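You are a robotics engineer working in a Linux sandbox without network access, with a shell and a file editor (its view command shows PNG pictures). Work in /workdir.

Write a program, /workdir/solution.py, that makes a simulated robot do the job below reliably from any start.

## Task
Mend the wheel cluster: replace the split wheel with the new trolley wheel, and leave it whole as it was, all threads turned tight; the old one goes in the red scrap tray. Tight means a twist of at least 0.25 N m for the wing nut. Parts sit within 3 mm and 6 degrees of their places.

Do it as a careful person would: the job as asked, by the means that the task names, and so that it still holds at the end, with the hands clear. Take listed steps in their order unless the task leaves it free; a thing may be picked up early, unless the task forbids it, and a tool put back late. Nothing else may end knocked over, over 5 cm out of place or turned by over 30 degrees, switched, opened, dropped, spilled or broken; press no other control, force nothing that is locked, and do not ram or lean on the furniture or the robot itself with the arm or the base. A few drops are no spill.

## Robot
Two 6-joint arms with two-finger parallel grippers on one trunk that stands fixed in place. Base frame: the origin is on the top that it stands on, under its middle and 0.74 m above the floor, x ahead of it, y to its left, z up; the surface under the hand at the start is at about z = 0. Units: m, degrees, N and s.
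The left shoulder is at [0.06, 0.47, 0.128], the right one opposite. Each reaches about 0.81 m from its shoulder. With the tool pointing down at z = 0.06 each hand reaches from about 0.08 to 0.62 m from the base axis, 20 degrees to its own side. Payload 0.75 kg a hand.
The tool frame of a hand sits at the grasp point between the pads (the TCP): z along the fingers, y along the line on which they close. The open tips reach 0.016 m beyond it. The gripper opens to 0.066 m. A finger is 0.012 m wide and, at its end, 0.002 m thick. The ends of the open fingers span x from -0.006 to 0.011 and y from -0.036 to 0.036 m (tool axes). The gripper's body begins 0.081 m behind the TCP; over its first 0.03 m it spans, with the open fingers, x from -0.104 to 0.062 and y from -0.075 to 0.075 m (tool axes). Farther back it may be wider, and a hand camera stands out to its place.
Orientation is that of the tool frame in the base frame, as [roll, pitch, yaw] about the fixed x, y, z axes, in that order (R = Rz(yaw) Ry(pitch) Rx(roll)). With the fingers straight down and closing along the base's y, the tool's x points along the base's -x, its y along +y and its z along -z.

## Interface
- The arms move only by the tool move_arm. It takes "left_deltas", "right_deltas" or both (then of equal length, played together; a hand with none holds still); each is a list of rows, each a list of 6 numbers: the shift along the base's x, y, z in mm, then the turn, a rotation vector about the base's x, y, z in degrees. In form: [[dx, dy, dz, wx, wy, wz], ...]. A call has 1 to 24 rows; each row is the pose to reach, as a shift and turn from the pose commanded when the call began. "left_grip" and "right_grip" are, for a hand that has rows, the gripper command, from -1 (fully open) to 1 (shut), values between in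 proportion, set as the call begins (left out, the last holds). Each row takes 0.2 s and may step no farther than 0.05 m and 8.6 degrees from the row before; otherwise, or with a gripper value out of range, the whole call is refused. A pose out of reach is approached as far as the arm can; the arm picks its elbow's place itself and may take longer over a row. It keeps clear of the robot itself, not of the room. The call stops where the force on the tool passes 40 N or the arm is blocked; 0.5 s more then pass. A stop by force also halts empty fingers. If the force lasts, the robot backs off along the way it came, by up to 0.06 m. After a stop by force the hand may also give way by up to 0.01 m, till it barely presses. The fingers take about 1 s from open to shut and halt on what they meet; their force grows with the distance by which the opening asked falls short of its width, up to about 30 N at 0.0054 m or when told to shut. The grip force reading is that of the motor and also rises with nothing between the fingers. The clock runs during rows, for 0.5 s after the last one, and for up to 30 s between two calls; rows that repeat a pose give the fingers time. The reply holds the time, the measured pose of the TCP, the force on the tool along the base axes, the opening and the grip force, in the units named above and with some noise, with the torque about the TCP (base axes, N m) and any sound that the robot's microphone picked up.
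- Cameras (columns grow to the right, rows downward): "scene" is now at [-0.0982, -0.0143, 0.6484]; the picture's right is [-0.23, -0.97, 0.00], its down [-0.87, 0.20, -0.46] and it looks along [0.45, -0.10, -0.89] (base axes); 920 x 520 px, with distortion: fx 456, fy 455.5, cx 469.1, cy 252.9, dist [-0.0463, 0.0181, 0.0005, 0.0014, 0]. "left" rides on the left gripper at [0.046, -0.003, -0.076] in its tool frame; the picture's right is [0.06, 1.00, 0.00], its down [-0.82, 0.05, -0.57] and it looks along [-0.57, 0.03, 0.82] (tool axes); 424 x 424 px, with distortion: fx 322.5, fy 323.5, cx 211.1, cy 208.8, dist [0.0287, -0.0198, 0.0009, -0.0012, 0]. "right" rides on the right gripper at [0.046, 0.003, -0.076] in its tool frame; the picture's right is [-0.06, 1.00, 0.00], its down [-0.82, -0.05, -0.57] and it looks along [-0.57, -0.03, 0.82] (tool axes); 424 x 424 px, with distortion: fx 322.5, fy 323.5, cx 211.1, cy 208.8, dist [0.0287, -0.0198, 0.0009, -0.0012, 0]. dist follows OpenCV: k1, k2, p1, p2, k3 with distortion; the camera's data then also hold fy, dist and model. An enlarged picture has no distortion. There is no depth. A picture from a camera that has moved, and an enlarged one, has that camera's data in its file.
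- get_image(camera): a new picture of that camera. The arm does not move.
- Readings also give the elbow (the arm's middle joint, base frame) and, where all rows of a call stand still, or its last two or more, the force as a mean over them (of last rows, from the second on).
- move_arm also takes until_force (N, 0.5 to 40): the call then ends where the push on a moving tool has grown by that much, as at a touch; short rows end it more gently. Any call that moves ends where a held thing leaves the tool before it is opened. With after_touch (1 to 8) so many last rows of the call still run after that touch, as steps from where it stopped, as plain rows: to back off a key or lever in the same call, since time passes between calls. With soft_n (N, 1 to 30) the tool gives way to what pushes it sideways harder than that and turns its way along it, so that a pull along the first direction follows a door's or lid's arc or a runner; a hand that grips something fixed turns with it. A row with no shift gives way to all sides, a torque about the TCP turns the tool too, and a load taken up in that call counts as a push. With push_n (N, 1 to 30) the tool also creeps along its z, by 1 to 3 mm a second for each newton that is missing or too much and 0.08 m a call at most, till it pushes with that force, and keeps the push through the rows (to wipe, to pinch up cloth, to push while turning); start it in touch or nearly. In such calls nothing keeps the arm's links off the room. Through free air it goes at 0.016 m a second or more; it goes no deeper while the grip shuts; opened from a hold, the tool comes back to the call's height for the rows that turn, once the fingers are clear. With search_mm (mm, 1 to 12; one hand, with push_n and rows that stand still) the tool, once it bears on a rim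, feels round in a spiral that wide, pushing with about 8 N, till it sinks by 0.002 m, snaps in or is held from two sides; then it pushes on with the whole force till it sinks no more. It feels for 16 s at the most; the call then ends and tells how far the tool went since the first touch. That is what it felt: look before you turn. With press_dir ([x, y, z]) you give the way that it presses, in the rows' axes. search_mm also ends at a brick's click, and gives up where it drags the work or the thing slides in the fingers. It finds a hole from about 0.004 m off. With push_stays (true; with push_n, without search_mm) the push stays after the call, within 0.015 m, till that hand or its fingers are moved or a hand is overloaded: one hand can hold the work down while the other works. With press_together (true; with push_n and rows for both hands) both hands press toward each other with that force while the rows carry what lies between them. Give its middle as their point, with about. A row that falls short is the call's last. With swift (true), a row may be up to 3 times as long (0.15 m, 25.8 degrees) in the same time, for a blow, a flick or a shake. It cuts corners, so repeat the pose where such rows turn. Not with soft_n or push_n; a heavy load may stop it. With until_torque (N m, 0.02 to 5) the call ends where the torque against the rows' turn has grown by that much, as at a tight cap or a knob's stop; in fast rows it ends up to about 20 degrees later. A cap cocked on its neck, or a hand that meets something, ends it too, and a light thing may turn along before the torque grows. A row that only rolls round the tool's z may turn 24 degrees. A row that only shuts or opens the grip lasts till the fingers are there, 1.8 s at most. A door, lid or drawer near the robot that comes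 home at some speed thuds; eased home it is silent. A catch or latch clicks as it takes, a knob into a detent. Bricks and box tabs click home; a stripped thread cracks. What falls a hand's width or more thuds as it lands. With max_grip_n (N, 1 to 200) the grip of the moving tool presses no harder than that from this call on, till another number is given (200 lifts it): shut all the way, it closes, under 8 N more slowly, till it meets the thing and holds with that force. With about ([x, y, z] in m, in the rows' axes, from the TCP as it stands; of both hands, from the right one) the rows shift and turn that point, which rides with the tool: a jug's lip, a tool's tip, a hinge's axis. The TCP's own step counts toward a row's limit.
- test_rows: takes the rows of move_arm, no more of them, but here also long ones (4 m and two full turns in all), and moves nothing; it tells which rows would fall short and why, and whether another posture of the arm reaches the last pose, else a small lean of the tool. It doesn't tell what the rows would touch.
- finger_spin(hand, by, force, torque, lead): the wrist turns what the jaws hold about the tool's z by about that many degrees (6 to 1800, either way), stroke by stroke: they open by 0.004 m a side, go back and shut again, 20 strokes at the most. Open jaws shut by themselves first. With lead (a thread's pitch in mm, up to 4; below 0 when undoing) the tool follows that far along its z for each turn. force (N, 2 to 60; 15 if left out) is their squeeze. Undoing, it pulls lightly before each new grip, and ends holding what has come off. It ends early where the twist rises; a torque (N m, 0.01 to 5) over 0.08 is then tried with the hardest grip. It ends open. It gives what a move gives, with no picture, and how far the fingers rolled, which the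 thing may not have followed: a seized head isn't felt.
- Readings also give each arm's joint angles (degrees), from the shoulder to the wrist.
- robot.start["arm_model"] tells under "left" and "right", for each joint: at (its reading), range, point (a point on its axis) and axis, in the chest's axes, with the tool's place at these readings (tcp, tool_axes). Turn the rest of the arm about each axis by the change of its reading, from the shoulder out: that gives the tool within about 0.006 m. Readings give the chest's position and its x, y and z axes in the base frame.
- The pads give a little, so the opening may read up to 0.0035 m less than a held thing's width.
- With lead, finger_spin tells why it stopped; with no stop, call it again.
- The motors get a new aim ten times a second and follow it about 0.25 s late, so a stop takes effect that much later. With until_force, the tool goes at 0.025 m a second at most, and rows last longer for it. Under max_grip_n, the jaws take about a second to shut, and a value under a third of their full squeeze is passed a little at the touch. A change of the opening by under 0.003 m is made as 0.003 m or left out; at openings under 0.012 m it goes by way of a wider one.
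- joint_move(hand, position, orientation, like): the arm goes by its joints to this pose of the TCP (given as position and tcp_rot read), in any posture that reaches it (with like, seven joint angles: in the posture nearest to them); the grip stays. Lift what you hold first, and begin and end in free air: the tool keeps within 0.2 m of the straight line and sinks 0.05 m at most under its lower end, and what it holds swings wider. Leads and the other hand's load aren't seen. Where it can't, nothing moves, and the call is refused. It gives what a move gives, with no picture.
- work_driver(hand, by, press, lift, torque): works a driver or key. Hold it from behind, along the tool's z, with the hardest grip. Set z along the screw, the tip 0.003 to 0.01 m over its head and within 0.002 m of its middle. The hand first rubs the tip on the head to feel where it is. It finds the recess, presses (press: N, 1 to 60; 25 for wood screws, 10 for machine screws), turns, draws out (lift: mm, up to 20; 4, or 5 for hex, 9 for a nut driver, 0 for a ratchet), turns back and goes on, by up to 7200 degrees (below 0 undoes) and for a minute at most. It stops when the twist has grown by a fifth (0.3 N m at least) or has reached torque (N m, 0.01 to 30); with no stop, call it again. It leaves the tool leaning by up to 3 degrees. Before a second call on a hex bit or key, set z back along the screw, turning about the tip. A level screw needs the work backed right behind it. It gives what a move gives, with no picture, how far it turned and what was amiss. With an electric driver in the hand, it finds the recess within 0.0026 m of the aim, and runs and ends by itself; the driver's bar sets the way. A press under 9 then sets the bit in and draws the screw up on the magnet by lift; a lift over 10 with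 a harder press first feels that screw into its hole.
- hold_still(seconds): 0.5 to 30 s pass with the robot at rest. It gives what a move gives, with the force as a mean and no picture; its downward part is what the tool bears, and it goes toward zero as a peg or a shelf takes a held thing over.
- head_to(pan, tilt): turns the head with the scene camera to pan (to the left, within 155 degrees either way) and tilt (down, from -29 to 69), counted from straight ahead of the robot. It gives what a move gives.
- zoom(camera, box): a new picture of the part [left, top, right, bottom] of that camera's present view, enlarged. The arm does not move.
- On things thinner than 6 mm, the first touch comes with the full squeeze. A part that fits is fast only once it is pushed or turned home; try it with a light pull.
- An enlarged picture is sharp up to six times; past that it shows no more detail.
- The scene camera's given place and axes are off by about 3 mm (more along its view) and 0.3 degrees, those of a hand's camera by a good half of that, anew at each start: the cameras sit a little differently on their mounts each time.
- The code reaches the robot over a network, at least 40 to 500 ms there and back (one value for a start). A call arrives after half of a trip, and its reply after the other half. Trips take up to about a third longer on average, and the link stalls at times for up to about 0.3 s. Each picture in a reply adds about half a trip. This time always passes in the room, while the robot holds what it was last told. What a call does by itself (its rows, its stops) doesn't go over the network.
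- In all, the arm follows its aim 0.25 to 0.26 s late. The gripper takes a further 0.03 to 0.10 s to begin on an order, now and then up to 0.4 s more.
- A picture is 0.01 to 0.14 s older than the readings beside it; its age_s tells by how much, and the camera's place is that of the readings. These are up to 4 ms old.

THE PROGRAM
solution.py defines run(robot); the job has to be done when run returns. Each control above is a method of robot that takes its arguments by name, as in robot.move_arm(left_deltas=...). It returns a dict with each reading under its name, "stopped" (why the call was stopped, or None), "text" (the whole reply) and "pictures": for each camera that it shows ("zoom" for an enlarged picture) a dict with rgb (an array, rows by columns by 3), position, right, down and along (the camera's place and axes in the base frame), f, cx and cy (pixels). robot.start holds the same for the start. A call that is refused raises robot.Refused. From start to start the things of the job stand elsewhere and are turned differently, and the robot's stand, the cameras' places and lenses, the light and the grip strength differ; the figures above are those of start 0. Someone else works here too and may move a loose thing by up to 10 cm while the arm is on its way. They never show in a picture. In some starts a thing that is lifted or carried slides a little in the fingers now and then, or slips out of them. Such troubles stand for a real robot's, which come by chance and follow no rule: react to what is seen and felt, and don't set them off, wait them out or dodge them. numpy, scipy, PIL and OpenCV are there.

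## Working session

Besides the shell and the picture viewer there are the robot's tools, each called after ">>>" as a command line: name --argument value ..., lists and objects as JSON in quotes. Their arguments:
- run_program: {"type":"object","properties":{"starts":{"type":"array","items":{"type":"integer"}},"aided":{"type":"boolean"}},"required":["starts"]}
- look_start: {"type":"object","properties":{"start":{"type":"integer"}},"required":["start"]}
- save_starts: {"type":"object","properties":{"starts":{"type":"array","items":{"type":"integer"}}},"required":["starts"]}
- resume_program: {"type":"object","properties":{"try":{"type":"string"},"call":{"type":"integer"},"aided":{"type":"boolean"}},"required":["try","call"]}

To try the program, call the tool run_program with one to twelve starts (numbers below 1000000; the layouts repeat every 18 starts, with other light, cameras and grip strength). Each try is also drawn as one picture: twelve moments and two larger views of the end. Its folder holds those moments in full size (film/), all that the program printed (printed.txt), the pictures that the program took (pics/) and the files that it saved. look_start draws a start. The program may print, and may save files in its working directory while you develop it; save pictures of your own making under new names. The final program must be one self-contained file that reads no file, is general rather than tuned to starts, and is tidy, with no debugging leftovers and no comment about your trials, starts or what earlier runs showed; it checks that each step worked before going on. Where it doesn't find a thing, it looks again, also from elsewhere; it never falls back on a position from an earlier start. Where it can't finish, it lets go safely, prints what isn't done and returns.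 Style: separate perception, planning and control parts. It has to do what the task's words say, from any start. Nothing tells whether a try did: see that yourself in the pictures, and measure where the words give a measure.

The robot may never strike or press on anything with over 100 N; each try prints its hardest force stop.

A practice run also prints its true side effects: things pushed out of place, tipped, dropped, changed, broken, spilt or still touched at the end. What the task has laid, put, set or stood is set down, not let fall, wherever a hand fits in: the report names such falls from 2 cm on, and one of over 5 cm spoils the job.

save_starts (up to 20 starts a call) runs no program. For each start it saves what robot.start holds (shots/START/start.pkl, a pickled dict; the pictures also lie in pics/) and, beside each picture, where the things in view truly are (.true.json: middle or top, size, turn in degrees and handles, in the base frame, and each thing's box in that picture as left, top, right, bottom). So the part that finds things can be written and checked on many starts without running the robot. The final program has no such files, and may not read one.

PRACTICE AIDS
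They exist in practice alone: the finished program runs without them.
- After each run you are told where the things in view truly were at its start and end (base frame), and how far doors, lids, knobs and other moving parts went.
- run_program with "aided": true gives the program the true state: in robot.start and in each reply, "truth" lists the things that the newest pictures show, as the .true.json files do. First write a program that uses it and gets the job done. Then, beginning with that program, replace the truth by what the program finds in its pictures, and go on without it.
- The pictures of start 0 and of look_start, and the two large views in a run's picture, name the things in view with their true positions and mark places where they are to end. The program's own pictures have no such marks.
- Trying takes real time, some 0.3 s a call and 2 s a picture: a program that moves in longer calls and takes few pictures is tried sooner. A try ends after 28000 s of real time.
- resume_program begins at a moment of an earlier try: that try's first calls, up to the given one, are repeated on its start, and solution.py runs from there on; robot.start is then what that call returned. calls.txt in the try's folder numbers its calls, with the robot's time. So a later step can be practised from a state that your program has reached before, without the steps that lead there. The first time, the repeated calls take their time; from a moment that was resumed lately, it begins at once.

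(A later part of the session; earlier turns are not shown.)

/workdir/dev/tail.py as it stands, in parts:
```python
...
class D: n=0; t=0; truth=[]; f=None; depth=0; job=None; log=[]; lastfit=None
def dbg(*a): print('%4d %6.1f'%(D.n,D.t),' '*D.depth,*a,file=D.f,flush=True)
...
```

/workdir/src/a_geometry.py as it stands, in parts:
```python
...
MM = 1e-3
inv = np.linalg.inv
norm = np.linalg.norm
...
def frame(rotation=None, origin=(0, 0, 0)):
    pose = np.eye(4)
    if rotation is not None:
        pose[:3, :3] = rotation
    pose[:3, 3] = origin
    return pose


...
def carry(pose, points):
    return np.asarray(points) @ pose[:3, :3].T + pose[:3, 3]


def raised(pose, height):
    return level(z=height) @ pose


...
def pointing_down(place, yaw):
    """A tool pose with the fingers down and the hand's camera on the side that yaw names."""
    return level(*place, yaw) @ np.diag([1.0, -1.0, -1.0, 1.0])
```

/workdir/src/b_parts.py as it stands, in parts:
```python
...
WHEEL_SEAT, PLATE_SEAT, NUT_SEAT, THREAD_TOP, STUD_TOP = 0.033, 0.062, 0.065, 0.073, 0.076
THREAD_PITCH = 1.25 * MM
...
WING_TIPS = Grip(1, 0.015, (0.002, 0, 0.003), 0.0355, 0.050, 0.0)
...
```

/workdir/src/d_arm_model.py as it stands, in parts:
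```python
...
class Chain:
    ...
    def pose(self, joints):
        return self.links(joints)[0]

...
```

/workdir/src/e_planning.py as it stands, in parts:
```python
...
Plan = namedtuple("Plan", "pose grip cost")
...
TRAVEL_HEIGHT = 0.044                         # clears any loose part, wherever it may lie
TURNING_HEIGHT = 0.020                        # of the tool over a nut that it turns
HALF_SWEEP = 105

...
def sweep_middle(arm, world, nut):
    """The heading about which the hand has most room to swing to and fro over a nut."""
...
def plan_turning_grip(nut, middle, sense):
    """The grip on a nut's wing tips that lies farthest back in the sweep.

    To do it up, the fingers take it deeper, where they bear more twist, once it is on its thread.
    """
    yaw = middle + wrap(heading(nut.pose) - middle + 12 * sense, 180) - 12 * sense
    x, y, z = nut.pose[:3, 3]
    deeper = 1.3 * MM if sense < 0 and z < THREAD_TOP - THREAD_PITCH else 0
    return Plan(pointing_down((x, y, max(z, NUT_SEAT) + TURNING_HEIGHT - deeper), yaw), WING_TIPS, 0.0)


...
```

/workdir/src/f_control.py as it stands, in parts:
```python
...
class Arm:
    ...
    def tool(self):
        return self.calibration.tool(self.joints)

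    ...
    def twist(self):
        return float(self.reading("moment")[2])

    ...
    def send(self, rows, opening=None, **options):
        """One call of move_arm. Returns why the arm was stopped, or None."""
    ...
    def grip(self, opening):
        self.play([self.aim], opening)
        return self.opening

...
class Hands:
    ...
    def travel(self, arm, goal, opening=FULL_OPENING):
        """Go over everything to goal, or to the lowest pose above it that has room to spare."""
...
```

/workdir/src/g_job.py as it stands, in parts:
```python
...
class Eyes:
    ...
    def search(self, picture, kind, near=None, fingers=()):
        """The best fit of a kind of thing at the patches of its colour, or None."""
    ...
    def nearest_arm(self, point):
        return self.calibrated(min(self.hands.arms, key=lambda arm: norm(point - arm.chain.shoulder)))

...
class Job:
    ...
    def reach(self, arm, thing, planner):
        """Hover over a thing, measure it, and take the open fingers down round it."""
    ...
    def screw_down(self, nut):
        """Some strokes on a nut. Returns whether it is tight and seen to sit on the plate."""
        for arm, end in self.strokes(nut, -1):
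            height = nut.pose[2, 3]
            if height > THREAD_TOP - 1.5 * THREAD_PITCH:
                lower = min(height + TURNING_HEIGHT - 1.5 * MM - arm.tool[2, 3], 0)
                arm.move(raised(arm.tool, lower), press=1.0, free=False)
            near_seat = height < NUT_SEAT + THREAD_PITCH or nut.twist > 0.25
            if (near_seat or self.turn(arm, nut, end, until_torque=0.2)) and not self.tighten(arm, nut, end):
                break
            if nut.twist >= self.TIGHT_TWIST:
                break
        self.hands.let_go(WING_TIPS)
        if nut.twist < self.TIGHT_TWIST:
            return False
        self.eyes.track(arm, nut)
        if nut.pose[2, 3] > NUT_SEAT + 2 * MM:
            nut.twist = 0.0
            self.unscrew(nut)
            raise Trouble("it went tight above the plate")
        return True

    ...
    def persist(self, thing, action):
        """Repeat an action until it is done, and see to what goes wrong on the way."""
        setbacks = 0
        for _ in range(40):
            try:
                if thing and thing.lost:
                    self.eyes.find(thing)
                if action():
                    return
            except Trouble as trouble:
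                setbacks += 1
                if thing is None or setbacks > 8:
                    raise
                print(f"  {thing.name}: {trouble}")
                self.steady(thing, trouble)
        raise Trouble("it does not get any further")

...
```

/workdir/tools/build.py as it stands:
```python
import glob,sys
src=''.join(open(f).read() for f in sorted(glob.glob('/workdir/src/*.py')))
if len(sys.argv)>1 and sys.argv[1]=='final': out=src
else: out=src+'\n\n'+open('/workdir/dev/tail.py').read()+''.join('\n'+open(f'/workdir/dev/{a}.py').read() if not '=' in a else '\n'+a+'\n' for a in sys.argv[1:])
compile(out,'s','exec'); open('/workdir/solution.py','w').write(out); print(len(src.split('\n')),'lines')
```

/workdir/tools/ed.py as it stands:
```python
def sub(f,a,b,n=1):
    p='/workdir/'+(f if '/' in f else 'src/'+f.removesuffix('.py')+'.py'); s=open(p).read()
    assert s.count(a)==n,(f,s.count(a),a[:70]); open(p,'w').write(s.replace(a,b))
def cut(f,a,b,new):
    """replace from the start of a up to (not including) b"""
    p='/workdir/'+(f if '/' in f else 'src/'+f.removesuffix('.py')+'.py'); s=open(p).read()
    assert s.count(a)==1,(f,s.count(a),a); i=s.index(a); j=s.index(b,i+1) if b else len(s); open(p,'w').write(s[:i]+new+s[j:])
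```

```bash
cd /workdir && cat src/c_world.py; sed -n 1,40p src/a_geometry.py; cat dev/lg.py
```

```text
class Relief:
    """A map of how high things stand over the table, also grown by several margins."""

    CELL, CORNER, SIZE = 2 * MM, np.array([-0.2, -0.66]), (440, 660)
    MARGINS = np.array([0, 2, 4, 6, 10, 14]) * MM
    POLE = [lathe([(52, 62)], "black"), lathe([(35, 1000)], "black")]

    def __init__(self, solids, clutter):
        heights = np.zeros(self.SIZE, np.float32)
        for part in sorted(solids + self.POLE, key=lambda part: part.points[:, 2].max()):
            cells = np.round((part.points[:, :2] - self.CORNER)[:, ::-1] / self.CELL * 16).astype(np.int32)
            cv2.fillConvexPoly(heights, cv2.convexHull(cells), float(part.points[:, 2].max()), shift=4)
        self.heights = np.maximum(heights, clutter)
        self.grown = np.dstack([cv2.dilate(self.heights, disc(margin / self.CELL)) + margin
                                for margin in self.MARGINS])

    @classmethod
    def cell_points(cls):
        cells = np.stack(np.indices(cls.SIZE), -1) * cls.CELL + cls.CORNER
        return np.dstack([cells, np.zeros(cls.SIZE)])

    def under(self, points):
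        """The heights under the points, one for each margin."""
        cells = np.round((points[..., :2] - self.CORNER) / self.CELL).astype(int)
        return self.grown[tuple(np.clip(cells, 0, np.subtract(self.SIZE, 1)).T)]

    def intrusions(self, points):
        """How many of the points lie within each margin round the things."""
        return (points[:, 2:] < self.under(points)).sum(0)

    def room(self, points):
        """The widest margin that all points keep; negative if one lies within something."""
        kept = (self.intrusions(points) == 0).sum()
        return self.MARGINS[kept - 1] if kept else -1.0

    def meet(self, picture, pixel, height):
        """Where a pixel's ray comes down to that height over what stands there, if in reach."""
        points = picture.pose[:3, 3] + np.arange(0.05, 1.2, 0.002)[:, None] * picture.ray(pixel)
        points = points[points[:, 2] < 0.1]
        floors = self.under(points)[:, 0]
        for point, floor in zip(points, floors):
            if point[2] <= floor + height:
                return point if floor < 0.09 and -0.1 < point[0] < 0.62 and abs(point[1]) < 0.6 else None
        return None


def clutter_heights(picture, known):
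    """Whatever is neither bare table nor known, as a steep bank from its near edge on."""
    colours = cv2.GaussianBlur(picture.colours(known), (0, 0), 0.8)
    lightness = colours[..., 2]
    marked = ((norm(colours[..., :2], axis=2) > 0.2) | (lightness < -0.8)
              | (lightness - cv2.blur(lightness, (15, 15)) < -0.09))
    marked &= cv2.dilate((draw(picture, known)[0] >= 0).astype(np.uint8), disc(9)) == 0
    cells = Relief.cell_points()
    spots = picture.project(cells)
    mask = (sample(marked.astype(np.uint8), spots) > 0) | ~picture.holds(spots, 0)
    mask &= (cells[..., 0] > 0.085) | (np.abs(cells[..., 1]) > 0.085)
    _, groups, stats, _ = cv2.connectedComponentsWithStats(cv2.dilate(mask.astype(np.uint8), disc(8)))
    mask &= stats[groups, cv2.CC_STAT_AREA] > 2000
    mask = cv2.erode(cv2.dilate(mask.astype(np.uint8), disc(35)), disc(30))
    depth = np.maximum(cv2.distanceTransform(mask, cv2.DIST_L2, 5),
                       mask * np.cumsum(mask * (cells[..., 0] > 0.25), axis=0))
    return np.minimum(2.6 * Relief.CELL * depth, 0.25).astype(np.float32)


class Thing:
    """A part that can be moved."""

    def __init__(self, name, kind):
        self.name, self.kind, self.pose = name, kind, None
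        self.lost = True            # its pose is at most where it was last
        self.fitted = False         # it sits on the cluster
        self.twist = 0.0            # how tight a nut is

    def fit_at(self, pose):
        self.pose, self.lost, self.fitted = pose, False, True

    def seen_at(self, pose):
        """Take a fitted pose: of those that look alike, the one that is turned least from the last."""
        period = self.kind.period
        if self.pose is not None and period:
            alike = [pose @ level(yaw=turn) for turn in range(0, 360, period)]
            pose = min(alike, key=lambda other: apart(other, self.pose)[1])
        self.pose, self.lost = upright(pose) if lean(pose) < 4 else pose, False

    @property
    def solids(self):
        return moved(self.kind.shape, self.pose)

    @property
    def middle(self):
        return carry(self.pose, [0, 0, self.kind.middle])


class World:
    """What lies where. The cluster, as first seen, fixes the frame of all poses."""

    def __init__(self):
        self.cluster, self.stand, self.things = np.eye(4), [], []
        self.clutter = np.zeros(Relief.SIZE, np.float32)
        self.taken = []             # spots of the table where a thing could not be set down
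        self.reliefs = {}

    def set_cluster(self, pose, split_stud):
        self.cluster = pose
        good = [index for index in range(3) if index != split_stud]
        self.stand = [(height, moved(shape, pose)) for height, shape in stand_layers(good)]

    def add(self, name, kind):
        self.things.append(Thing(name, kind))
        return self.things[-1]

    def present(self, without):
        return [thing for thing in self.things if thing is not without and not thing.lost]

    def layers(self, without=None):
        """All that is known; only what belongs to the cluster and can't turn on it is traced."""
        return self.stand + [
            (thing.pose[2, 3], thing.solids if thing.fitted and thing.kind is not NUT else backdrop(thing.solids))
            for thing in self.present(without)]

    def solids(self, without=None):
        return stacked(self.layers(without))

    def view(self, picture, thing, height, fingers=()):
        """A picture of a thing whose origin is at that height, with what hides and what backs it."""
        layers = self.layers(thing)
        front = stacked([layer for layer in layers if layer[0] > height + 0.005])
        return View(picture, [*fingers, *front], stacked([layer for layer in layers if layer[0] <= height + 0.005]))

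    def relief(self, without=None):
        key = (len(self.stand), id(self.clutter), *(thing.pose.tobytes() for thing in self.present(without)))
        if key not in self.reliefs:
            self.reliefs = dict(list(self.reliefs.items())[-2:])
            self.reliefs[key] = Relief(self.solids(without), self.clutter)
        return self.reliefs[key]

    def over_board(self, pose):
        return bool(self.stand) and norm((pose - self.cluster)[:2, 3]) < 0.1

    def on_stud(self, thing):
        """Whether a thing is threaded on the studs, or on one of them."""
        local = inv(self.cluster) @ thing.pose
        seats = [np.eye(4)] if thing.kind is PLATE else [stud_frame(index) for index in range(3)]
        return (any(norm((local - seat)[:2, 3]) < 2.5 * MM for seat in seats)
                and WHEEL_SEAT - 0.005 < local[2, 3] < STUD_TOP - MM and lean(local) < 8)

    @staticmethod
    def in_tray(thing, tray):
        local = inv(tray.pose) @ thing.pose
        return np.abs(local[:2, 3]).max() < TRAY_INSIDE - 0.02 and min(lean(local), 180 - lean(local)) < 10

    def stands_free(self, thing):
        """Whether a thing stands upright on the table, clear of all else."""
        rim = carry(thing.pose, [level(yaw=yaw)[:3, 0] * thing.kind.radius for yaw in range(0, 360, 20)])
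        return (lean(thing.pose) < 6 and thing.pose[2, 3] < 0.006
                and self.relief(thing).under(rim)[:, -1].max() < Relief.MARGINS[-1] + MM)
"""Mend the wheel cluster: exchange the split wheel for the new one.

The wing nuts and the star plate are taken off and laid on the table, the split wheel goes to
the scrap tray, the new wheel goes on its axle, and plate and nuts are put back and tightened.

Parts of this file:
  geometry     rigid frames
  part models  the shapes of the parts, as stacks of convex solids, and how to hold them
  perception   fits those shapes to the edges in pictures; keeps track of what lies where
  arm model    kinematics, and the calibration of true against read poses
  planning     grips, places, viewpoints and routes that are in reach and clear
  control      friction-compensated motion of one arm
  the job      the steps, each with its check

Lengths are in metres and angles in degrees, unless a name says otherwise.
"""
import itertools
from collections import namedtuple
from contextlib import suppress
from functools import lru_cache, partial

import cv2
import numpy as np
from scipy.optimize import least_squares
from scipy.spatial.transform import Rotation

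MM = 1e-3
inv = np.linalg.inv
norm = np.linalg.norm


class Trouble(Exception):
    """A step could not be done."""


class Lost(Trouble):
    """A thing is not where it was thought to be."""


class NoWay(Trouble):
import pickle,sys,numpy as np
np.set_printoptions(precision=1,suppress=True,linewidth=200)
run,a,b=sys.argv[1],int(sys.argv[2]),int(sys.argv[3]); nm=sys.argv[4] if len(sys.argv)>4 else 'wing nut'
L=pickle.load(open(f'/workdir/runs/{run}/log.pkl','rb'))
for n,c,k,o in L:
    if not a<=n<=b or 'left_position' not in o: continue
    h='right' if 'right_deltas' in k or k.get('hand')=='right' else 'left'
    p=np.array(o[h+'_position'])
    t=[t for t in o.get('truth',[]) if t['name']==nm]
    t=min(t,key=lambda t:np.linalg.norm(np.array(t['centre'])-p)) if t else None
    d=k.get(h+'_deltas',[[0]*6])
    print(n,'%.1f'%o['time'],c[:5],len(d),np.array(d[-1]),'g',round(k.get(h+'_grip',9),2),p*1000,'F',o[h+'_contact_force'],'Mz',o[h+'_moment'][2],'op %.1f'%(o[h+'_opening']*1000),t and (np.array(t['centre'])*1000,t['yaw'],t['tilt']),o.get('stopped') or '')
```

```bash
cd /workdir && cp -r src bak/src_028 && cat > dev/regrip.py <<'EOF'
# ---- repeated first grips on a nut that lies loose on its stud
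CASES=[(20,0,0)]; MAXN=None
def HOOK(job,st):
    def test():
        nut=job.nuts[0]; arm=job.eyes.nearest_arm(nut.middle); rng=np.random.default_rng(3)
        def t():
            x=min((t for t in D.truth if t['name']=='wing nut'),key=lambda t:norm(carry(D.fix,t['centre'])-nut.pose[:3,3])); return np.array(x['centre'])*1000,x['tilt'],x['yaw']
        middle=sweep_middle(arm,job.world,nut)
        for h,dx,dy in CASES:
            planner=lambda: (lambda p:p._replace(pose=raised(p.pose,h*MM-TURNING_HEIGHT)@frame(origin=(dx*MM,dy*MM,0))))(plan_turning_grip(nut,middle,-1))
            job.reach(arm,nut,planner)
            rel=(inv(arm.tool)@nut.pose)[:3,3]*1000
            if MAXN: arm.send([[0]*6],0,max_grip_n=MAXN); arm.send([[0]*6]*3)
            else: arm.grip(0)
            a=t(); w=arm.opening*1000
            arm.grip(WING_TIPS.opening); b=t()
            dbg('GRIP',(h,dx,dy),rel,'w %.1f'%w,a,b)
            job.hands.travel(arm,arm.tool,WING_TIPS.opening)
            if b[1]>3: break
        return True
    return [('test',None,test)]
EOF
python3 tools/build.py regrip "RESUME=('028_start2019',400)" "CASES=[(20,0,0)]*4+[(h,dx,dy) for h in (17,18,19,20,21) for dx,dy in ((0,0),(0,1.5),(0,-1.5),(1.5,0),(-1.5,0),(3,0),(-3,0))]" && ls runs/028_start2019/state | sort -n | tr '\n' ' '
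```

```text
1890 lines
13.pkl 34.pkl 55.pkl 78.pkl 87.pkl 99.pkl 108.pkl 130.pkl 148.pkl 167.pkl 178.pkl 202.pkl 230.pkl 250.pkl 261.pkl 282.pkl 323.pkl 358.pkl 382.pkl 400.pkl 409.pkl 423.pkl 446.pkl 471.pkl 511.pkl 551.pkl 582.pkl 606.pkl 632.pkl 654.pkl 682.pkl 697.pkl 719.pkl 731.pkl 760.pkl 783.pkl 805.pkl 826.pkl 854.pkl 880.pkl 897.pkl 910.pkl 921.pkl 944.pkl 969.pkl 
```

>>> resume_program --try "028_start2019" --call 400 --aided true

```text
start 2019: the program ran to its end; ended at 1293 s after 324 calls; force stops 0; side effects: none; picture: runs/029_start2019/film.png
truly, at the start (base frame, m): trolley wheel middle [0.27, 0.013, 0.047], turned -90.0 degrees; trolley wheel middle [0.27, 0.117, 0.047], turned -90.0 degrees; trolley wheel middle [0.153, -0.103, 0.014], turned 59.0 degrees; star plate middle [0.225, 0.065, 0.073], turned -90.0 degrees; wing nut middle [0.27, 0.013, 0.075], turned -90.0 degrees; wing nut middle [0.27, 0.117, 0.075], turned -90.0 degrees; wing nut middle [0.18, 0.065, 0.075], turned -90.0 degrees; split wheel middle [0.18, 0.065, 0.047], turned -90.0 degrees; red scrap tray top [0.314, -0.264, 0.004], turned -107.0 degrees; wheel cluster leaflet middle [0.461, 0.19, 0.133], turned -75.0 degrees; scrap tray middle [0.314, -0.264, 0.015], turned -107.0 degrees
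truly, at the end (base frame, m): trolley wheel middle [0.27, 0.013, 0.047], turned -90.0 degrees; trolley wheel middle [0.27, 0.117, 0.047], turned -90.0 degrees; trolley wheel middle [0.18, 0.064, 0.047], turned 44.0 degrees; star plate middle [0.225, 0.065, 0.073], turned -90.0 degrees; wing nut middle [0.075, 0.275, 0.01], turned -74.0 degrees; wing nut middle [0.095, 0.214, 0.01], turned -91.0 degrees; wing nut middle [0.18, 0.065, 0.083], turned -74.0 degrees; split wheel middle [0.314, -0.265, 0.018], turned -120.0 degrees; red scrap tray top [0.314, -0.264, 0.004], turned -107.0 degrees; scrap tray middle [0.314, -0.264, 0.015], turned -107.0 degrees; wheel cluster leaflet middle [0.461, 0.19, 0.133], turned -75.0 degrees
1 done;
```

```bash
cd /workdir && grep 'GRIP\|!!' runs/029_start2019/dbg.txt | cut -c13-200 | sed 's/array//g'
```

```text
 GRIP (20, 0, 0) [ 0.2  0.2 20.5] w 35.9 (([180.,  65.,  83.]), 0, -75.0) (([180.,  65.,  83.]), 0, -75.0)
 GRIP (20, 0, 0) [ 0.4  0.1 20.2] w 36.3 (([180.,  65.,  83.]), 0, -75.0) (([180.,  65.,  83.]), 0, -75.0)
 GRIP (20, 0, 0) [ 0.2 -0.2 20.6] w 36.3 (([180.,  65.,  83.]), 0, -75.0) (([180.,  65.,  83.]), 0, -75.0)
 GRIP (20, 0, 0) [-0.1  0.3 20.9] w 36.3 (([180.,  65.,  83.]), 0, -75.0) (([180.,  65.,  83.]), 0, -75.0)
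 GRIP (17, 0, 0) [-0.3  0.4 17.8] w 34.6 (([180.,  65.,  83.]), 0, -75.0) (([180.,  65.,  83.]), 0, -75.0)
 GRIP (17, 0, 1.5) [-0.1 -1.2 16.5] w 34.4 (([180.,  65.,  83.]), 1, -75.0) (([180.,  65.,  83.]), 0, -75.0)
 GRIP (17, 0, -1.5) [-0.   1.8 16.8] w 34.4 (([180.,  65.,  83.]), 0, -75.0) (([180.,  65.,  83.]), 0, -75.0)
 GRIP (17, 1.5, 0) [-1.2  0.7 17. ] w 34.4 (([180.,  65.,  83.]), 0, -75.0) (([180.,  65.,  83.]), 0, -75.0)
 GRIP (17, -1.5, 0) [ 1.3 -0.2 17.3] w 34.6 (([180.,  65.,  83.]), 0, -75.0) (([180.,  65.,  83.]), 0, -75.0)
 GRIP (17, 3, 0) [-3.3 -0.1 17.2] w 34.4 (([180.,  65.,  83.]), 0, -75.0) (([180.,  65.,  83.]), 0, -75.0)
 GRIP (17, -3, 0) [ 3.1  0.3 17.2] w 34.4 (([180.,  65.,  83.]), 0, -75.0) (([180.,  65.,  83.]), 0, -75.0)
 GRIP (18, 0, 0) [-0.2  0.2 18.5] w 34.6 (([180.,  65.,  84.]), 2, -75.0) (([180.,  65.,  83.]), 0, -75.0)
 GRIP (18, 0, 1.5) [-0.2 -1.5 17.2] w 34.4 (([180.,  65.,  83.]), 0, -75.0) (([180.,  65.,  83.]), 0, -75.0)
 GRIP (18, 0, -1.5) [-0.4  1.6 18.1] w 34.8 (([180.,  65.,  83.]), 2, -75.0) (([180.,  65.,  83.]), 0, -75.0)
 GRIP (18, 1.5, 0) [-1.7 -0.2 18. ] w 34.6 (([180.,  65.,  83.]), 1, -75.0) (([180.,  65.,  83.]), 0, -75.0)
 GRIP (18, -1.5, 0) [ 1.6  0.2 17.3] w 34.6 (([180.,  65.,  83.]), 0, -75.0) (([180.,  65.,  83.]), 0, -75.0)
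 GRIP (18, 3, 0) [-3.5  0.2 17.9] w 34.6 (([180.,  65.,  83.]), 0, -75.0) (([180.,  65.,  83.]), 0, -75.0)
 GRIP (18, -3, 0) [ 2.7 -0.2 17.3] w 34.6 (([180.,  65.,  83.]), 0, -75.0) (([180.,  65.,  83.]), 0, -75.0)
 GRIP (19, 0, 0) [-0.5 -0.2 18.4] w 34.6 (([180.,  65.,  83.]), 1, -75.0) (([180.,  65.,  83.]), 0, -75.0)
 GRIP (19, 0, 1.5) [-0.1 -1.  19. ] w 34.4 (([180.,  66.,  85.]), 1, -75.0) (([180.,  65.,  83.]), 0, -75.0)
 GRIP (19, 0, -1.5) [-0.3  1.1 19.6] w 34.6 (([180.,  65.,  84.]), 0, -75.0) (([180.,  65.,  83.]), 0, -75.0)
 GRIP (19, 1.5, 0) [-1.8  0.  19.1] w 34.6 (([180.,  65.,  84.]), 1, -74.0) (([180.,  65.,  83.]), 0, -74.0)
 GRIP (19, -1.5, 0) [ 1.5 -0.4 18.7] w 34.6 (([180.,  65.,  84.]), 1, -74.0) (([180.,  65.,  83.]), 0, -74.0)
 GRIP (19, 3, 0) [-3.  -0.4 18.6] w 34.8 (([180.,  65.,  83.]), 1, -74.0) (([180.,  65.,  83.]), 0, -74.0)
 GRIP (19, -3, 0) [ 3.4  0.  18.2] w 34.6 (([180.,  65.,  84.]), 0, -74.0) (([180.,  65.,  83.]), 0, -74.0)
 GRIP (20, 0, 0) [-0.1  0.  20.8] w 36.3 (([180.,  65.,  83.]), 0, -74.0) (([180.,  65.,  83.]), 0, -74.0)
 GRIP (20, 0, 1.5) [-0.4 -1.8 20.5] w 36.3 (([180.,  65.,  83.]), 1, -74.0) (([180.,  65.,  83.]), 0, -74.0)
 GRIP (20, 0, -1.5) [-0.1  1.7 19.5] w 34.6 (([180.,  64.,  84.]), 3, -74.0) (([180.,  65.,  83.]), 0, -74.0)
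 GRIP (20, 1.5, 0) [-1.6 -0.2 20.1] w 36.3 (([180.,  65.,  83.]), 0, -74.0) (([180.,  65.,  83.]), 0, -74.0)
 GRIP (20, -1.5, 0) [ 1.7  0.5 19.3] w 34.4 (([180.,  65.,  85.]), 1, -74.0) (([180.,  65.,  83.]), 0, -74.0)
 GRIP (20, 3, 0) [-2.8  0.1 19.7] w 34.4 (([180.,  65.,  85.]), 1, -74.0) (([180.,  65.,  83.]), 0, -74.0)
 GRIP (20, -3, 0) [ 3.   0.1 20.5] w 36.3 (([180.,  65.,  83.]), 0, -74.0) (([180.,  65.,  83.]), 0, -74.0)
 GRIP (21, 0, 0) [ 0.3  0.1 20.4] w 36.3 (([180.,  65.,  83.]), 0, -74.0) (([180.,  65.,  83.]), 0, -74.0)
 GRIP (21, 0, 1.5) [-0.1 -1.1 21.2] w 36.3 (([180.,  65.,  83.]), 0, -74.0) (([180.,  65.,  83.]), 0, -74.0)
 GRIP (21, 0, -1.5) [ 0.5  1.8 20.9] w 36.3 (([180.,  65.,  83.]), 0, -74.0) (([180.,  65.,  83.]), 0, -74.0)
 GRIP (21, 1.5, 0) [-2.   0.1 21.1] w 36.3 (([180.,  65.,  83.]), 0, -74.0) (([180.,  65.,  83.]), 0, -74.0)
 GRIP (21, -1.5, 0) [ 1.4 -0.6 20.3] w 36.3 (([180.,  65.,  83.]), 0, -74.0) (([180.,  65.,  83.]), 0, -74.0)
 GRIP (21, 3, 0) [-2.7 -0.  20.5] w 36.3 (([180.,  65.,  83.]), 0, -74.0) (([180.,  65.,  83.]), 0, -74.0)
 GRIP (21, -3, 0) [ 2.8  0.3 20.9] w 36.3 (([180.,  65.,  83.]), 0, -74.0) (([180.,  65.,  83.]), 0, -74.0)
```

```bash
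cd /workdir && cat > /tmp/e.py <<'EOF'
exec(open('/workdir/tools/ed.py').read())
sub('e_planning','''TURNING_HEIGHT = 0.020                        # of the tool over a nut that it turns
''','''TURNING_HEIGHT = 0.020                        # of the tool over a seated nut that it turns
LOOSE_HEIGHT = 0.0172                         # and over one at the thread's end, which could tip
''')
sub('e_planning','''    To do it up, the fingers take it deeper, where they bear more twist, once it is on its thread.
''','''    The higher it is, the deeper the fingers take it; deeper too to do it up, as they then bear more twist.
''')
sub('e_planning','''    deeper = 1.3 * MM if sense < 0 and z < THREAD_TOP - THREAD_PITCH else 0
    return Plan(pointing_down((x, y, max(z, NUT_SEAT) + TURNING_HEIGHT - deeper), yaw), WING_TIPS, 0.0)
''','''    height = np.interp(z, (NUT_SEAT, THREAD_TOP), (TURNING_HEIGHT - 1.3 * MM * (sense < 0), LOOSE_HEIGHT))
    return Plan(pointing_down((x, y, max(z, NUT_SEAT) + height), yaw), WING_TIPS, 0.0)
''')
sub('g_job','''lower = min(height + TURNING_HEIGHT - 1.5 * MM - arm.tool[2, 3], 0)''','''lower = min(height + LOOSE_HEIGHT - 0.3 * MM - arm.tool[2, 3], 0)''')
sub('g_job','setbacks > 8','setbacks > 12')
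EOF
python3 /tmp/e.py && python3 tools/build.py && cat > dev/strokes.py <<'EOF'
import sys,glob,re,collections,numpy as np
for pre in sys.argv[1:]:
    S=collections.defaultdict(list); W=collections.defaultdict(list)
    for f in sorted(glob.glob(f'/workdir/runs/{pre}*/dbg.txt')):
        step=None; c=collections.Counter(); v=collections.Counter(); ws=collections.defaultdict(list)
        for l in open(f):
            m=re.search(r'== (.*)',l)
            if m: step=m.group(1); v[step]+=1
            m=re.search(r'shut  -> ([\d.]+)',l)
            if m and 'nut' in step: c[step]+=1; ws[step].append(float(m.group(1)))
        for k in c:
            S[k.split()[0]].append((c[k],v[k])); W[k.split()[0]].append(ws[k][-1] if k.startswith('take') else ws[k][1])
    for k in S:
        a=np.array(S[k]); print(pre,k,'shuts',dict(sorted(collections.Counter(a[:,0].tolist()).items())),'visits %.1f'%a[:,1].mean(),'loose width',dict(sorted(collections.Counter(np.round(W[k]).tolist()).items())))
EOF
python3 dev/strokes.py 027 028; sed -n 585,594p runs/028_start2016/dbg.txt | cut -c1-170; sed -n 318,330p runs/028_start2018/dbg.txt | cut -c1-170
```

```text
1891 lines
027 take shuts {13: 34, 14: 1} visits 4.8 loose width {35.0: 27, 36.0: 8}
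027 tighten shuts {14: 24, 15: 9} visits 5.9 loose width {35.0: 14, 36.0: 19}
028 take shuts {13: 34, 14: 2} visits 4.7 loose width {34.0: 1, 35.0: 20, 36.0: 15}
028 tighten shuts {14: 28, 15: 7, 19: 1} visits 5.8 loose width {34.0: 1, 35.0: 10, 36.0: 25}
 615 1179.3   locate 0.89 55 (271.1 116.8 65.5 h16.4 l0.3)
 615 1179.3   track left wing nut 2 -> (271.2 116.8 65.4 h16.4 l0.0)truth-est [ 0.1  0.3 -0.4] yaw -73.0 tilt 0
 615 1179.3  == tighten wing nut 3
 615 1179.3  pick left wing nut 3
 616 1184.5   travel left (122.3 209.6 16.8 h-164.8 l0.0) 0.1 -> (121.8 210.8 60.9 h-164.8 l0.1)
 617 1184.5   locate 0.00 0 (120.4 209.0 -1.2 h-74.8 l0.0)
 617 1184.5   !! track left wing nut 3 Lost it is not where it was
 617 1184.5  find wing nut 3
 619 1191.2   travel left (270.0 460.0 290.0 h180.0 l0.0) -> (272.2 459.2 288.1 h-179.9 l0.5)
 622 1192.2   locate 1.00 85 (133.1 263.6 0.3 h16.1 l0.6)
 353  766.0   travel left (184.2 63.5 55.2 h135.0 l0.8) 0.1 -> (183.6 63.2 107.0 h134.9 l0.8)
 354  766.0   cluster 0.85 230 [-0.1 -0.  -0.2] [-0.06, -0.02, 0.04]
 354  766.0   locate 0.96 206 (181.3 65.7 32.6 h13.7 l0.6)
 354  766.0   track left new wheel -> (181.3 65.7 32.6 h13.7 l0.0)truth-est [0.  0.4 0.4] yaw 6.0 tilt 0
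 354  766.0  == put the star plate back
 354  766.0  pick left star plate
 355  772.0   travel left (243.2 276.5 23.5 h135.0 l0.0) 0.0 -> (244.3 275.6 60.6 h134.7 l0.3)
 356  772.0   locate 0.13 22 (236.7 266.6 0.8 h-30.3 l0.4)
 356  772.0   !! track left star plate Lost it is not where it was
 356  772.0  find star plate
 357  777.7   travel left (270.0 460.0 290.0 h180.0 l0.0) -> (272.5 459.9 286.6 h-180.0 l0.9)
 360  779.0   locate 1.00 167 (168.8 318.4 -1.6 h15.1 l0.5)
 360  779.0   examine star plate
```

>>> run_program --starts '[2024,2025,2026,2027,2028,2029,2030,2031,2032,2033,2034,2035]' --aided true

```text
start 2024: the program ran to its end; ended at 1527 s after 739 calls; force stops 0; side effects: none; picture: runs/030_start2024/film.png
truly, at the start (base frame, m): trolley wheel middle [0.27, 0.013, 0.047], turned -90.0 degrees; trolley wheel middle [0.27, 0.117, 0.047], turned -90.0 degrees; trolley wheel middle [0.12, 0.086, 0.014], turned -116.0 degrees; star plate middle [0.225, 0.065, 0.073], turned -90.0 degrees; wing nut middle [0.27, 0.013, 0.075], turned -90.0 degrees; wing nut middle [0.27, 0.117, 0.075], turned -90.0 degrees; wing nut middle [0.18, 0.065, 0.075], turned -90.0 degrees; split wheel middle [0.18, 0.065, 0.047], turned -90.0 degrees; red scrap tray top [0.112, -0.21, 0.004], turned -66.0 degrees; wheel cluster leaflet middle [0.493, 0.083, 0.133], turned -107.0 degrees; scrap tray middle [0.112, -0.21, 0.015], turned -66.0 degrees
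truly, at the end (base frame, m): trolley wheel middle [0.27, 0.013, 0.047], turned -90.0 degrees; trolley wheel middle [0.27, 0.117, 0.047], turned -90.0 degrees; trolley wheel middle [0.18, 0.065, 0.047], turned -102.0 degrees; star plate middle [0.225, 0.064, 0.072], turned -90.0 degrees; wing nut middle [0.27, 0.013, 0.075], turned -103.0 degrees; wing nut middle [0.27, 0.117, 0.075], turned 60.0 degrees; wing nut middle [0.18, 0.065, 0.075], turned -108.0 degrees; split wheel middle [0.111, -0.21, 0.018], turned -90.0 degrees; red scrap tray top [0.113, -0.208, 0.004], turned -66.0 degrees; scrap tray middle [0.113, -0.208, 0.015], turned -66.0 degrees
11 done;

start 2025: the program ran to its end; ended at 1585 s after 761 calls; force stops 0; side effects: none; picture: runs/030_start2025/film.png
truly, at the start (base frame, m): trolley wheel middle [0.27, 0.013, 0.047], turned -90.0 degrees; trolley wheel middle [0.27, 0.117, 0.047], turned -90.0 degrees; trolley wheel middle [0.296, -0.1, 0.014], turned 124.0 degrees; star plate middle [0.225, 0.065, 0.073], turned -90.0 degrees; wing nut middle [0.27, 0.013, 0.075], turned -90.0 degrees; wing nut middle [0.27, 0.117, 0.075], turned -90.0 degrees; wing nut middle [0.18, 0.065, 0.075], turned -90.0 degrees; split wheel middle [0.18, 0.065, 0.047], turned -90.0 degrees; red scrap tray top [0.146, -0.235, 0.004], turned -116.0 degrees; scrap tray middle [0.146, -0.235, 0.015], turned -116.0 degrees; wheel cluster leaflet middle [0.581, -0.043, 0.133], turned -91.0 degrees
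truly, at the end (base frame, m): trolley wheel middle [0.27, 0.013, 0.047], turned -90.0 degrees; trolley wheel middle [0.27, 0.117, 0.047], turned -90.0 degrees; trolley wheel middle [0.18, 0.065, 0.047], turned 141.0 degrees; star plate middle [0.225, 0.066, 0.072], turned -90.0 degrees; wing nut middle [0.27, 0.013, 0.075], turned -87.0 degrees; wing nut middle [0.27, 0.117, 0.075], turned -86.0 degrees; wing nut middle [0.18, 0.065, 0.075], turned -104.0 degrees; split wheel middle [0.147, -0.236, 0.018], turned -90.0 degrees; red scrap tray top [0.147, -0.235, 0.004], turned -116.0 degrees; scrap tray middle [0.147, -0.235, 0.015], turned -116.0 degrees
11 done; new wheel: it is not where it was

start 2026: the program ran to its end; ended at 1523 s after 775 calls; force stops 0; side effects: none; picture: runs/030_start2026/film.png
truly, at the start (base frame, m): trolley wheel middle [0.27, 0.013, 0.047], turned -90.0 degrees; trolley wheel middle [0.27, 0.117, 0.047], turned -90.0 degrees; trolley wheel middle [0.062, 0.105, 0.014], turned 7.0 degrees; star plate middle [0.225, 0.065, 0.073], turned -90.0 degrees; wing nut middle [0.27, 0.013, 0.075], turned -90.0 degrees; wing nut middle [0.27, 0.117, 0.075], turned -90.0 degrees; wing nut middle [0.18, 0.065, 0.075], turned -90.0 degrees; split wheel middle [0.18, 0.065, 0.047], turned -90.0 degrees; red scrap tray top [0.177, -0.153, 0.004], turned -77.0 degrees; wheel cluster leaflet middle [0.459, 0.019, 0.133], turned -89.0 degrees; scrap tray middle [0.177, -0.153, 0.015], turned -77.0 degrees
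truly, at the end (base frame, m): trolley wheel middle [0.27, 0.013, 0.047], turned -90.0 degrees; trolley wheel middle [0.27, 0.117, 0.047], turned -90.0 degrees; trolley wheel middle [0.18, 0.065, 0.047], turned 22.0 degrees; star plate middle [0.225, 0.065, 0.072], turned -90.0 degrees; wing nut middle [0.27, 0.013, 0.075], turned -86.0 degrees; wing nut middle [0.27, 0.117, 0.075], turned -91.0 degrees; wing nut middle [0.18, 0.065, 0.075], turned -125.0 degrees; split wheel middle [0.178, -0.153, 0.018], turned -90.0 degrees; red scrap tray top [0.177, -0.152, 0.004], turned -77.0 degrees; scrap tray middle [0.177, -0.152, 0.015], turned -77.0 degrees
11 done; wing nut 1: it is not where it was

start 2027: the program ran to its end; ended at 2656 s after 1476 calls; force stops 0; side effects: none; picture: runs/030_start2027/film.png
truly, at the start (base frame, m): trolley wheel middle [0.32, -0.037, 0.047], turned -90.0 degrees; trolley wheel middle [0.32, 0.067, 0.047], turned -90.0 degrees; trolley wheel middle [0.113, -0.187, 0.014], turned 38.0 degrees; star plate middle [0.275, 0.015, 0.073], turned -90.0 degrees; wing nut middle [0.32, -0.037, 0.075], turned -90.0 degrees; wing nut middle [0.32, 0.067, 0.075], turned -90.0 degrees; wing nut middle [0.23, 0.015, 0.075], turned -90.0 degrees; split wheel middle [0.23, 0.015, 0.047], turned -90.0 degrees; red scrap tray top [0.321, -0.35, 0.004], turned -101.0 degrees; wheel cluster leaflet middle [0.533, -0.009, 0.133], turned -101.0 degrees; scrap tray middle [0.321, -0.35, 0.015], turned -101.0 degrees
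truly, at the end (base frame, m): trolley wheel middle [0.32, -0.037, 0.047], turned -90.0 degrees; trolley wheel middle [0.32, 0.067, 0.047], turned -90.0 degrees; trolley wheel middle [0.23, 0.014, 0.047], turned 23.0 degrees; star plate middle [0.275, 0.016, 0.072], turned -90.0 degrees; wing nut middle [0.32, -0.037, 0.075], turned 38.0 degrees; wing nut middle [0.32, 0.067, 0.075], turned -102.0 degrees; wing nut middle [0.23, 0.015, 0.075], turned -133.0 degrees; split wheel middle [0.318, -0.352, 0.018], turned -135.0 degrees; red scrap tray top [0.321, -0.35, 0.004], turned -101.0 degrees; scrap tray middle [0.321, -0.35, 0.015], turned -101.0 degrees; small parcel middle [0.305, 0.78, 0.027], turned -93.0 degrees; small parcel middle [0.155, 0.78, 0.016], turned 88.0 degrees
10 done; wing nut 3: the fingers slipped off its wings | wing nut 3: the fingers slipped off its wings | wing nut 3: the fingers slipped off its wings | wing nut 3: the fingers slipped off its wings | wing nut 3: the fingers slipped off its wings | wing nut 3: the fingers slipped off its wings | wing nut 3: the fingers slipped off its wings | wing nut 3: the fingers slipped off its wings | wing nut 3: the fingers slipped off its wings | wing nut 3: the fingers slipped off its wings | Stopped: it does not get any further. Not done: tighten wing nut 3.

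start 2028: the program ran to its end; ended at 1642 s after 761 calls; force stops 0; side effects: none; picture: runs/030_start2028/film.png
truly, at the start (base frame, m): trolley wheel middle [0.27, 0.013, 0.047], turned -90.0 degrees; trolley wheel middle [0.27, 0.117, 0.047], turned -90.0 degrees; trolley wheel middle [0.29, -0.136, 0.014], turned 135.0 degrees; star plate middle [0.225, 0.065, 0.073], turned -90.0 degrees; wing nut middle [0.27, 0.013, 0.075], turned -90.0 degrees; wing nut middle [0.27, 0.117, 0.075], turned -90.0 degrees; wing nut middle [0.18, 0.065, 0.075], turned -90.0 degrees; split wheel middle [0.18, 0.065, 0.047], turned -90.0 degrees; red scrap tray top [0.222, -0.267, 0.004], turned -91.0 degrees; wheel cluster leaflet middle [0.526, 0.094, 0.133], turned -101.0 degrees; scrap tray middle [0.222, -0.267, 0.015], turned -91.0 degrees
truly, at the end (base frame, m): trolley wheel middle [0.27, 0.013, 0.047], turned -90.0 degrees; trolley wheel middle [0.27, 0.117, 0.047], turned -90.0 degrees; trolley wheel middle [0.18, 0.065, 0.047], turned 150.0 degrees; star plate middle [0.225, 0.064, 0.072], turned -90.0 degrees; wing nut middle [0.27, 0.013, 0.075], turned 32.0 degrees; wing nut middle [0.27, 0.117, 0.075], turned -104.0 degrees; wing nut middle [0.18, 0.065, 0.075], turned -103.0 degrees; split wheel middle [0.223, -0.266, 0.018], turned -120.0 degrees; red scrap tray top [0.222, -0.267, 0.004], turned -91.0 degrees; scrap tray middle [0.222, -0.267, 0.015], turned -91.0 degrees
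11 done;

start 2029: the program ran to its end; ended at 1570 s after 817 calls; force stops 1, the hardest at 40 N; side effects: none; picture: runs/030_start2029/film.png
truly, at the start (base frame, m): trolley wheel middle [0.27, 0.013, 0.047], turned -90.0 degrees; trolley wheel middle [0.27, 0.117, 0.047], turned -90.0 degrees; trolley wheel middle [0.259, -0.093, 0.014], turned -40.0 degrees; star plate middle [0.225, 0.065, 0.073], turned -90.0 degrees; wing nut middle [0.27, 0.013, 0.075], turned -90.0 degrees; wing nut middle [0.27, 0.117, 0.075], turned -90.0 degrees; wing nut middle [0.18, 0.065, 0.075], turned -90.0 degrees; split wheel middle [0.18, 0.065, 0.047], turned -90.0 degrees; red scrap tray top [0.272, -0.3, 0.004], turned -96.0 degrees; wheel cluster leaflet middle [0.499, 0.005, 0.133], turned -93.0 degrees; scrap tray middle [0.272, -0.3, 0.015], turned -96.0 degrees
truly, at the end (base frame, m): trolley wheel middle [0.27, 0.013, 0.047], turned -90.0 degrees; trolley wheel middle [0.27, 0.117, 0.047], turned -90.0 degrees; trolley wheel middle [0.18, 0.064, 0.047], turned -42.0 degrees; star plate middle [0.224, 0.066, 0.072], turned -90.0 degrees; wing nut middle [0.27, 0.013, 0.075], turned -101.0 degrees; wing nut middle [0.27, 0.117, 0.075], turned 49.0 degrees; wing nut middle [0.18, 0.065, 0.075], turned -107.0 degrees; split wheel middle [0.27, -0.303, 0.018], turned -135.0 degrees; red scrap tray top [0.272, -0.3, 0.004], turned -96.0 degrees; scrap tray middle [0.272, -0.3, 0.015], turned -96.0 degrees; small parcel middle [0.255, 0.83, 0.027], turned -93.0 degrees
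11 done; star plate: something lies in its way | wing nut 3: it is not where it was

start 2030: the program ran to its end; ended at 1558 s after 838 calls; force stops 0; side effects: none; picture: runs/030_start2030/film.png
truly, at the start (base frame, m): trolley wheel middle [0.27, 0.013, 0.047], turned -90.0 degrees; trolley wheel middle [0.27, 0.117, 0.047], turned -90.0 degrees; trolley wheel middle [0.236, -0.088, 0.014], turned 131.0 degrees; star plate middle [0.225, 0.065, 0.073], turned -90.0 degrees; wing nut middle [0.27, 0.013, 0.075], turned -90.0 degrees; wing nut middle [0.27, 0.117, 0.075], turned -90.0 degrees; wing nut middle [0.18, 0.065, 0.075], turned -90.0 degrees; split wheel middle [0.18, 0.065, 0.047], turned -90.0 degrees; red scrap tray top [0.084, -0.197, 0.004], turned 47.0 degrees; wheel cluster leaflet middle [0.518, 0.09, 0.133], turned -75.0 degrees; scrap tray middle [0.084, -0.197, 0.015], turned 47.0 degrees
truly, at the end (base frame, m): trolley wheel middle [0.27, 0.013, 0.047], turned -90.0 degrees; trolley wheel middle [0.27, 0.117, 0.047], turned -90.0 degrees; trolley wheel middle [0.18, 0.064, 0.047], turned 132.0 degrees; star plate middle [0.225, 0.066, 0.072], turned -90.0 degrees; wing nut middle [0.27, 0.013, 0.075], turned 82.0 degrees; wing nut middle [0.27, 0.117, 0.075], turned -90.0 degrees; wing nut middle [0.18, 0.065, 0.075], turned -104.0 degrees; split wheel middle [0.082, -0.195, 0.018], turned -75.0 degrees; red scrap tray top [0.084, -0.197, 0.004], turned 47.0 degrees; scrap tray middle [0.084, -0.197, 0.015], turned 47.0 degrees; small parcel middle [0.255, 0.83, 0.027], turned -93.0 degrees
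11 done;

start 2031: the program ran to its end; ended at 1775 s after 806 calls; force stops 0; side effects: none; picture: runs/030_start2031/film.png
truly, at the start (base frame, m): trolley wheel middle [0.13, -0.013, 0.047], turned 90.0 degrees; trolley wheel middle [0.13, -0.117, 0.047], turned 90.0 degrees; trolley wheel middle [0.336, 0.055, 0.014], turned -160.0 degrees; star plate middle [0.175, -0.065, 0.073], turned 90.0 degrees; wing nut middle [0.13, -0.013, 0.075], turned 90.0 degrees; wing nut middle [0.13, -0.117, 0.075], turned 90.0 degrees; wing nut middle [0.22, -0.065, 0.075], turned 90.0 degrees; split wheel middle [0.22, -0.065, 0.047], turned 90.0 degrees; red scrap tray top [0.184, 0.208, 0.004], turned 28.0 degrees; scrap tray middle [0.184, 0.208, 0.015], turned 28.0 degrees
truly, at the end (base frame, m): trolley wheel middle [0.13, -0.013, 0.047], turned 90.0 degrees; trolley wheel middle [0.13, -0.117, 0.047], turned 90.0 degrees; trolley wheel middle [0.22, -0.064, 0.047], turned -160.0 degrees; star plate middle [0.175, -0.065, 0.072], turned 90.0 degrees; wing nut middle [0.13, -0.013, 0.075], turned -132.0 degrees; wing nut middle [0.13, -0.117, 0.075], turned -134.0 degrees; wing nut middle [0.22, -0.065, 0.075], turned -171.0 degrees; split wheel middle [0.184, 0.21, 0.018], turned 105.0 degrees; red scrap tray top [0.184, 0.208, 0.004], turned 28.0 degrees; scrap tray middle [0.184, 0.208, 0.015], turned 28.0 degrees
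11 done;

start 2032: the program ran to its end; ended at 1635 s after 789 calls; force stops 0; side effects: none; picture: runs/030_start2032/film.png
truly, at the start (base frame, m): trolley wheel middle [0.27, 0.013, 0.047], turned -90.0 degrees; trolley wheel middle [0.27, 0.117, 0.047], turned -90.0 degrees; trolley wheel middle [0.112, 0.185, 0.014], turned 148.0 degrees; star plate middle [0.225, 0.065, 0.073], turned -90.0 degrees; wing nut middle [0.27, 0.013, 0.075], turned -90.0 degrees; wing nut middle [0.27, 0.117, 0.075], turned -90.0 degrees; wing nut middle [0.18, 0.065, 0.075], turned -90.0 degrees; split wheel middle [0.18, 0.065, 0.047], turned -90.0 degrees; red scrap tray top [0.129, -0.184, 0.004], turned -98.0 degrees; wheel cluster leaflet middle [0.505, 0.093, 0.133], turned -107.0 degrees; scrap tray middle [0.129, -0.184, 0.015], turned -98.0 degrees
truly, at the end (base frame, m): trolley wheel middle [0.27, 0.013, 0.047], turned -90.0 degrees; trolley wheel middle [0.27, 0.117, 0.047], turned -90.0 degrees; trolley wheel middle [0.18, 0.065, 0.047], turned 149.0 degrees; star plate middle [0.225, 0.065, 0.072], turned -90.0 degrees; wing nut middle [0.27, 0.013, 0.075], turned -42.0 degrees; wing nut middle [0.27, 0.117, 0.075], turned 63.0 degrees; wing nut middle [0.18, 0.065, 0.075], turned -102.0 degrees; split wheel middle [0.13, -0.185, 0.018], turned -90.0 degrees; red scrap tray top [0.129, -0.184, 0.004], turned -98.0 degrees; scrap tray middle [0.129, -0.184, 0.015], turned -98.0 degrees
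11 done; star plate: it is not where it was

start 2033: the program ran to its end; ended at 1610 s after 783 calls; force stops 0; side effects: none; picture: runs/030_start2033/film.png
truly, at the start (base frame, m): trolley wheel middle [0.32, -0.037, 0.047], turned -90.0 degrees; trolley wheel middle [0.32, 0.067, 0.047], turned -90.0 degrees; trolley wheel middle [0.138, -0.11, 0.014], turned 126.0 degrees; star plate middle [0.275, 0.015, 0.073], turned -90.0 degrees; wing nut middle [0.32, -0.037, 0.075], turned -90.0 degrees; wing nut middle [0.32, 0.067, 0.075], turned -90.0 degrees; wing nut middle [0.23, 0.015, 0.075], turned -90.0 degrees; split wheel middle [0.23, 0.015, 0.047], turned -90.0 degrees; red scrap tray top [0.299, -0.332, 0.004], turned -85.0 degrees; scrap tray middle [0.299, -0.332, 0.015], turned -85.0 degrees; wheel cluster leaflet middle [0.574, 0.14, 0.133], turned -92.0 degrees
truly, at the end (base frame, m): trolley wheel middle [0.32, -0.037, 0.047], turned -90.0 degrees; trolley wheel middle [0.32, 0.067, 0.047], turned -90.0 degrees; trolley wheel middle [0.23, 0.015, 0.047], turned 110.0 degrees; star plate middle [0.275, 0.015, 0.072], turned -90.0 degrees; wing nut middle [0.32, -0.037, 0.075], turned 35.0 degrees; wing nut middle [0.32, 0.067, 0.075], turned 77.0 degrees; wing nut middle [0.23, 0.015, 0.075], turned -117.0 degrees; split wheel middle [0.298, -0.333, 0.018], turned -135.0 degrees; red scrap tray top [0.299, -0.332, 0.004], turned -85.0 degrees; scrap tray middle [0.299, -0.332, 0.015], turned -85.0 degrees; small parcel middle [0.305, 0.78, 0.027], turned -93.0 degrees; small parcel middle [0.155, 0.78, 0.016], turned 88.0 degrees
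11 done;

start 2034: the program ran to its end; ended at 1829 s after 783 calls; force stops 1, the hardest at 40 N; side effects: none; picture: runs/030_start2034/film.png
truly, at the start (base frame, m): trolley wheel middle [0.27, 0.013, 0.047], turned -90.0 degrees; trolley wheel middle [0.27, 0.117, 0.047], turned -90.0 degrees; trolley wheel middle [0.184, -0.106, 0.014], turned 33.0 degrees; star plate middle [0.225, 0.065, 0.073], turned -90.0 degrees; wing nut middle [0.27, 0.013, 0.075], turned -90.0 degrees; wing nut middle [0.27, 0.117, 0.075], turned -90.0 degrees; wing nut middle [0.18, 0.065, 0.075], turned -90.0 degrees; split wheel middle [0.18, 0.065, 0.047], turned -90.0 degrees; red scrap tray top [0.181, -0.294, 0.004], turned -98.0 degrees; wheel cluster leaflet middle [0.459, -0.04, 0.133], turned -99.0 degrees; scrap tray middle [0.181, -0.294, 0.015], turned -98.0 degrees
truly, at the end (base frame, m): trolley wheel middle [0.27, 0.013, 0.047], turned -90.0 degrees; trolley wheel middle [0.27, 0.117, 0.047], turned -90.0 degrees; trolley wheel middle [0.18, 0.065, 0.047], turned 48.0 degrees; star plate middle [0.225, 0.066, 0.072], turned -90.0 degrees; wing nut middle [0.27, 0.013, 0.075], turned -98.0 degrees; wing nut middle [0.27, 0.117, 0.075], turned -47.0 degrees; wing nut middle [0.18, 0.065, 0.075], turned -104.0 degrees; split wheel middle [0.183, -0.294, 0.018], turned -104.0 degrees; red scrap tray top [0.182, -0.294, 0.004], turned -98.0 degrees; scrap tray middle [0.182, -0.294, 0.015], turned -98.0 degrees
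11 done; wing nut 3: stopped in row 4 (left hand): the force on the tool passed

start 2035: the program ran to its end; ended at 1573 s after 794 calls; force stops 0; side effects: none; picture: runs/030_start2035/film.png
truly, at the start (base frame, m): trolley wheel middle [0.27, 0.013, 0.047], turned -90.0 degrees; trolley wheel middle [0.27, 0.117, 0.047], turned -90.0 degrees; trolley wheel middle [0.144, -0.064, 0.014], turned 43.0 degrees; star plate middle [0.225, 0.065, 0.073], turned -90.0 degrees; wing nut middle [0.27, 0.013, 0.075], turned -90.0 degrees; wing nut middle [0.27, 0.117, 0.075], turned -90.0 degrees; wing nut middle [0.18, 0.065, 0.075], turned -90.0 degrees; split wheel middle [0.18, 0.065, 0.047], turned -90.0 degrees; red scrap tray top [0.118, -0.275, 0.004], turned -56.0 degrees; wheel cluster leaflet middle [0.532, 0.138, 0.133], turned -84.0 degrees; scrap tray middle [0.118, -0.275, 0.015], turned -56.0 degrees
truly, at the end (base frame, m): trolley wheel middle [0.27, 0.013, 0.047], turned -90.0 degrees; trolley wheel middle [0.27, 0.117, 0.047], turned -90.0 degrees; trolley wheel middle [0.18, 0.065, 0.047], turned 43.0 degrees; star plate middle [0.225, 0.066, 0.072], turned -90.0 degrees; wing nut middle [0.27, 0.013, 0.075], turned 22.0 degrees; wing nut middle [0.27, 0.117, 0.075], turned 76.0 degrees; wing nut middle [0.18, 0.065, 0.075], turned -118.0 degrees; split wheel middle [0.117, -0.275, 0.018], turned -90.0 degrees; red scrap tray top [0.118, -0.274, 0.004], turned -56.0 degrees; scrap tray middle [0.118, -0.274, 0.015], turned -56.0 degrees; small parcel middle [0.255, 0.83, 0.027], turned -93.0 degrees
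11 done; wing nut 3: it is not where it was
```

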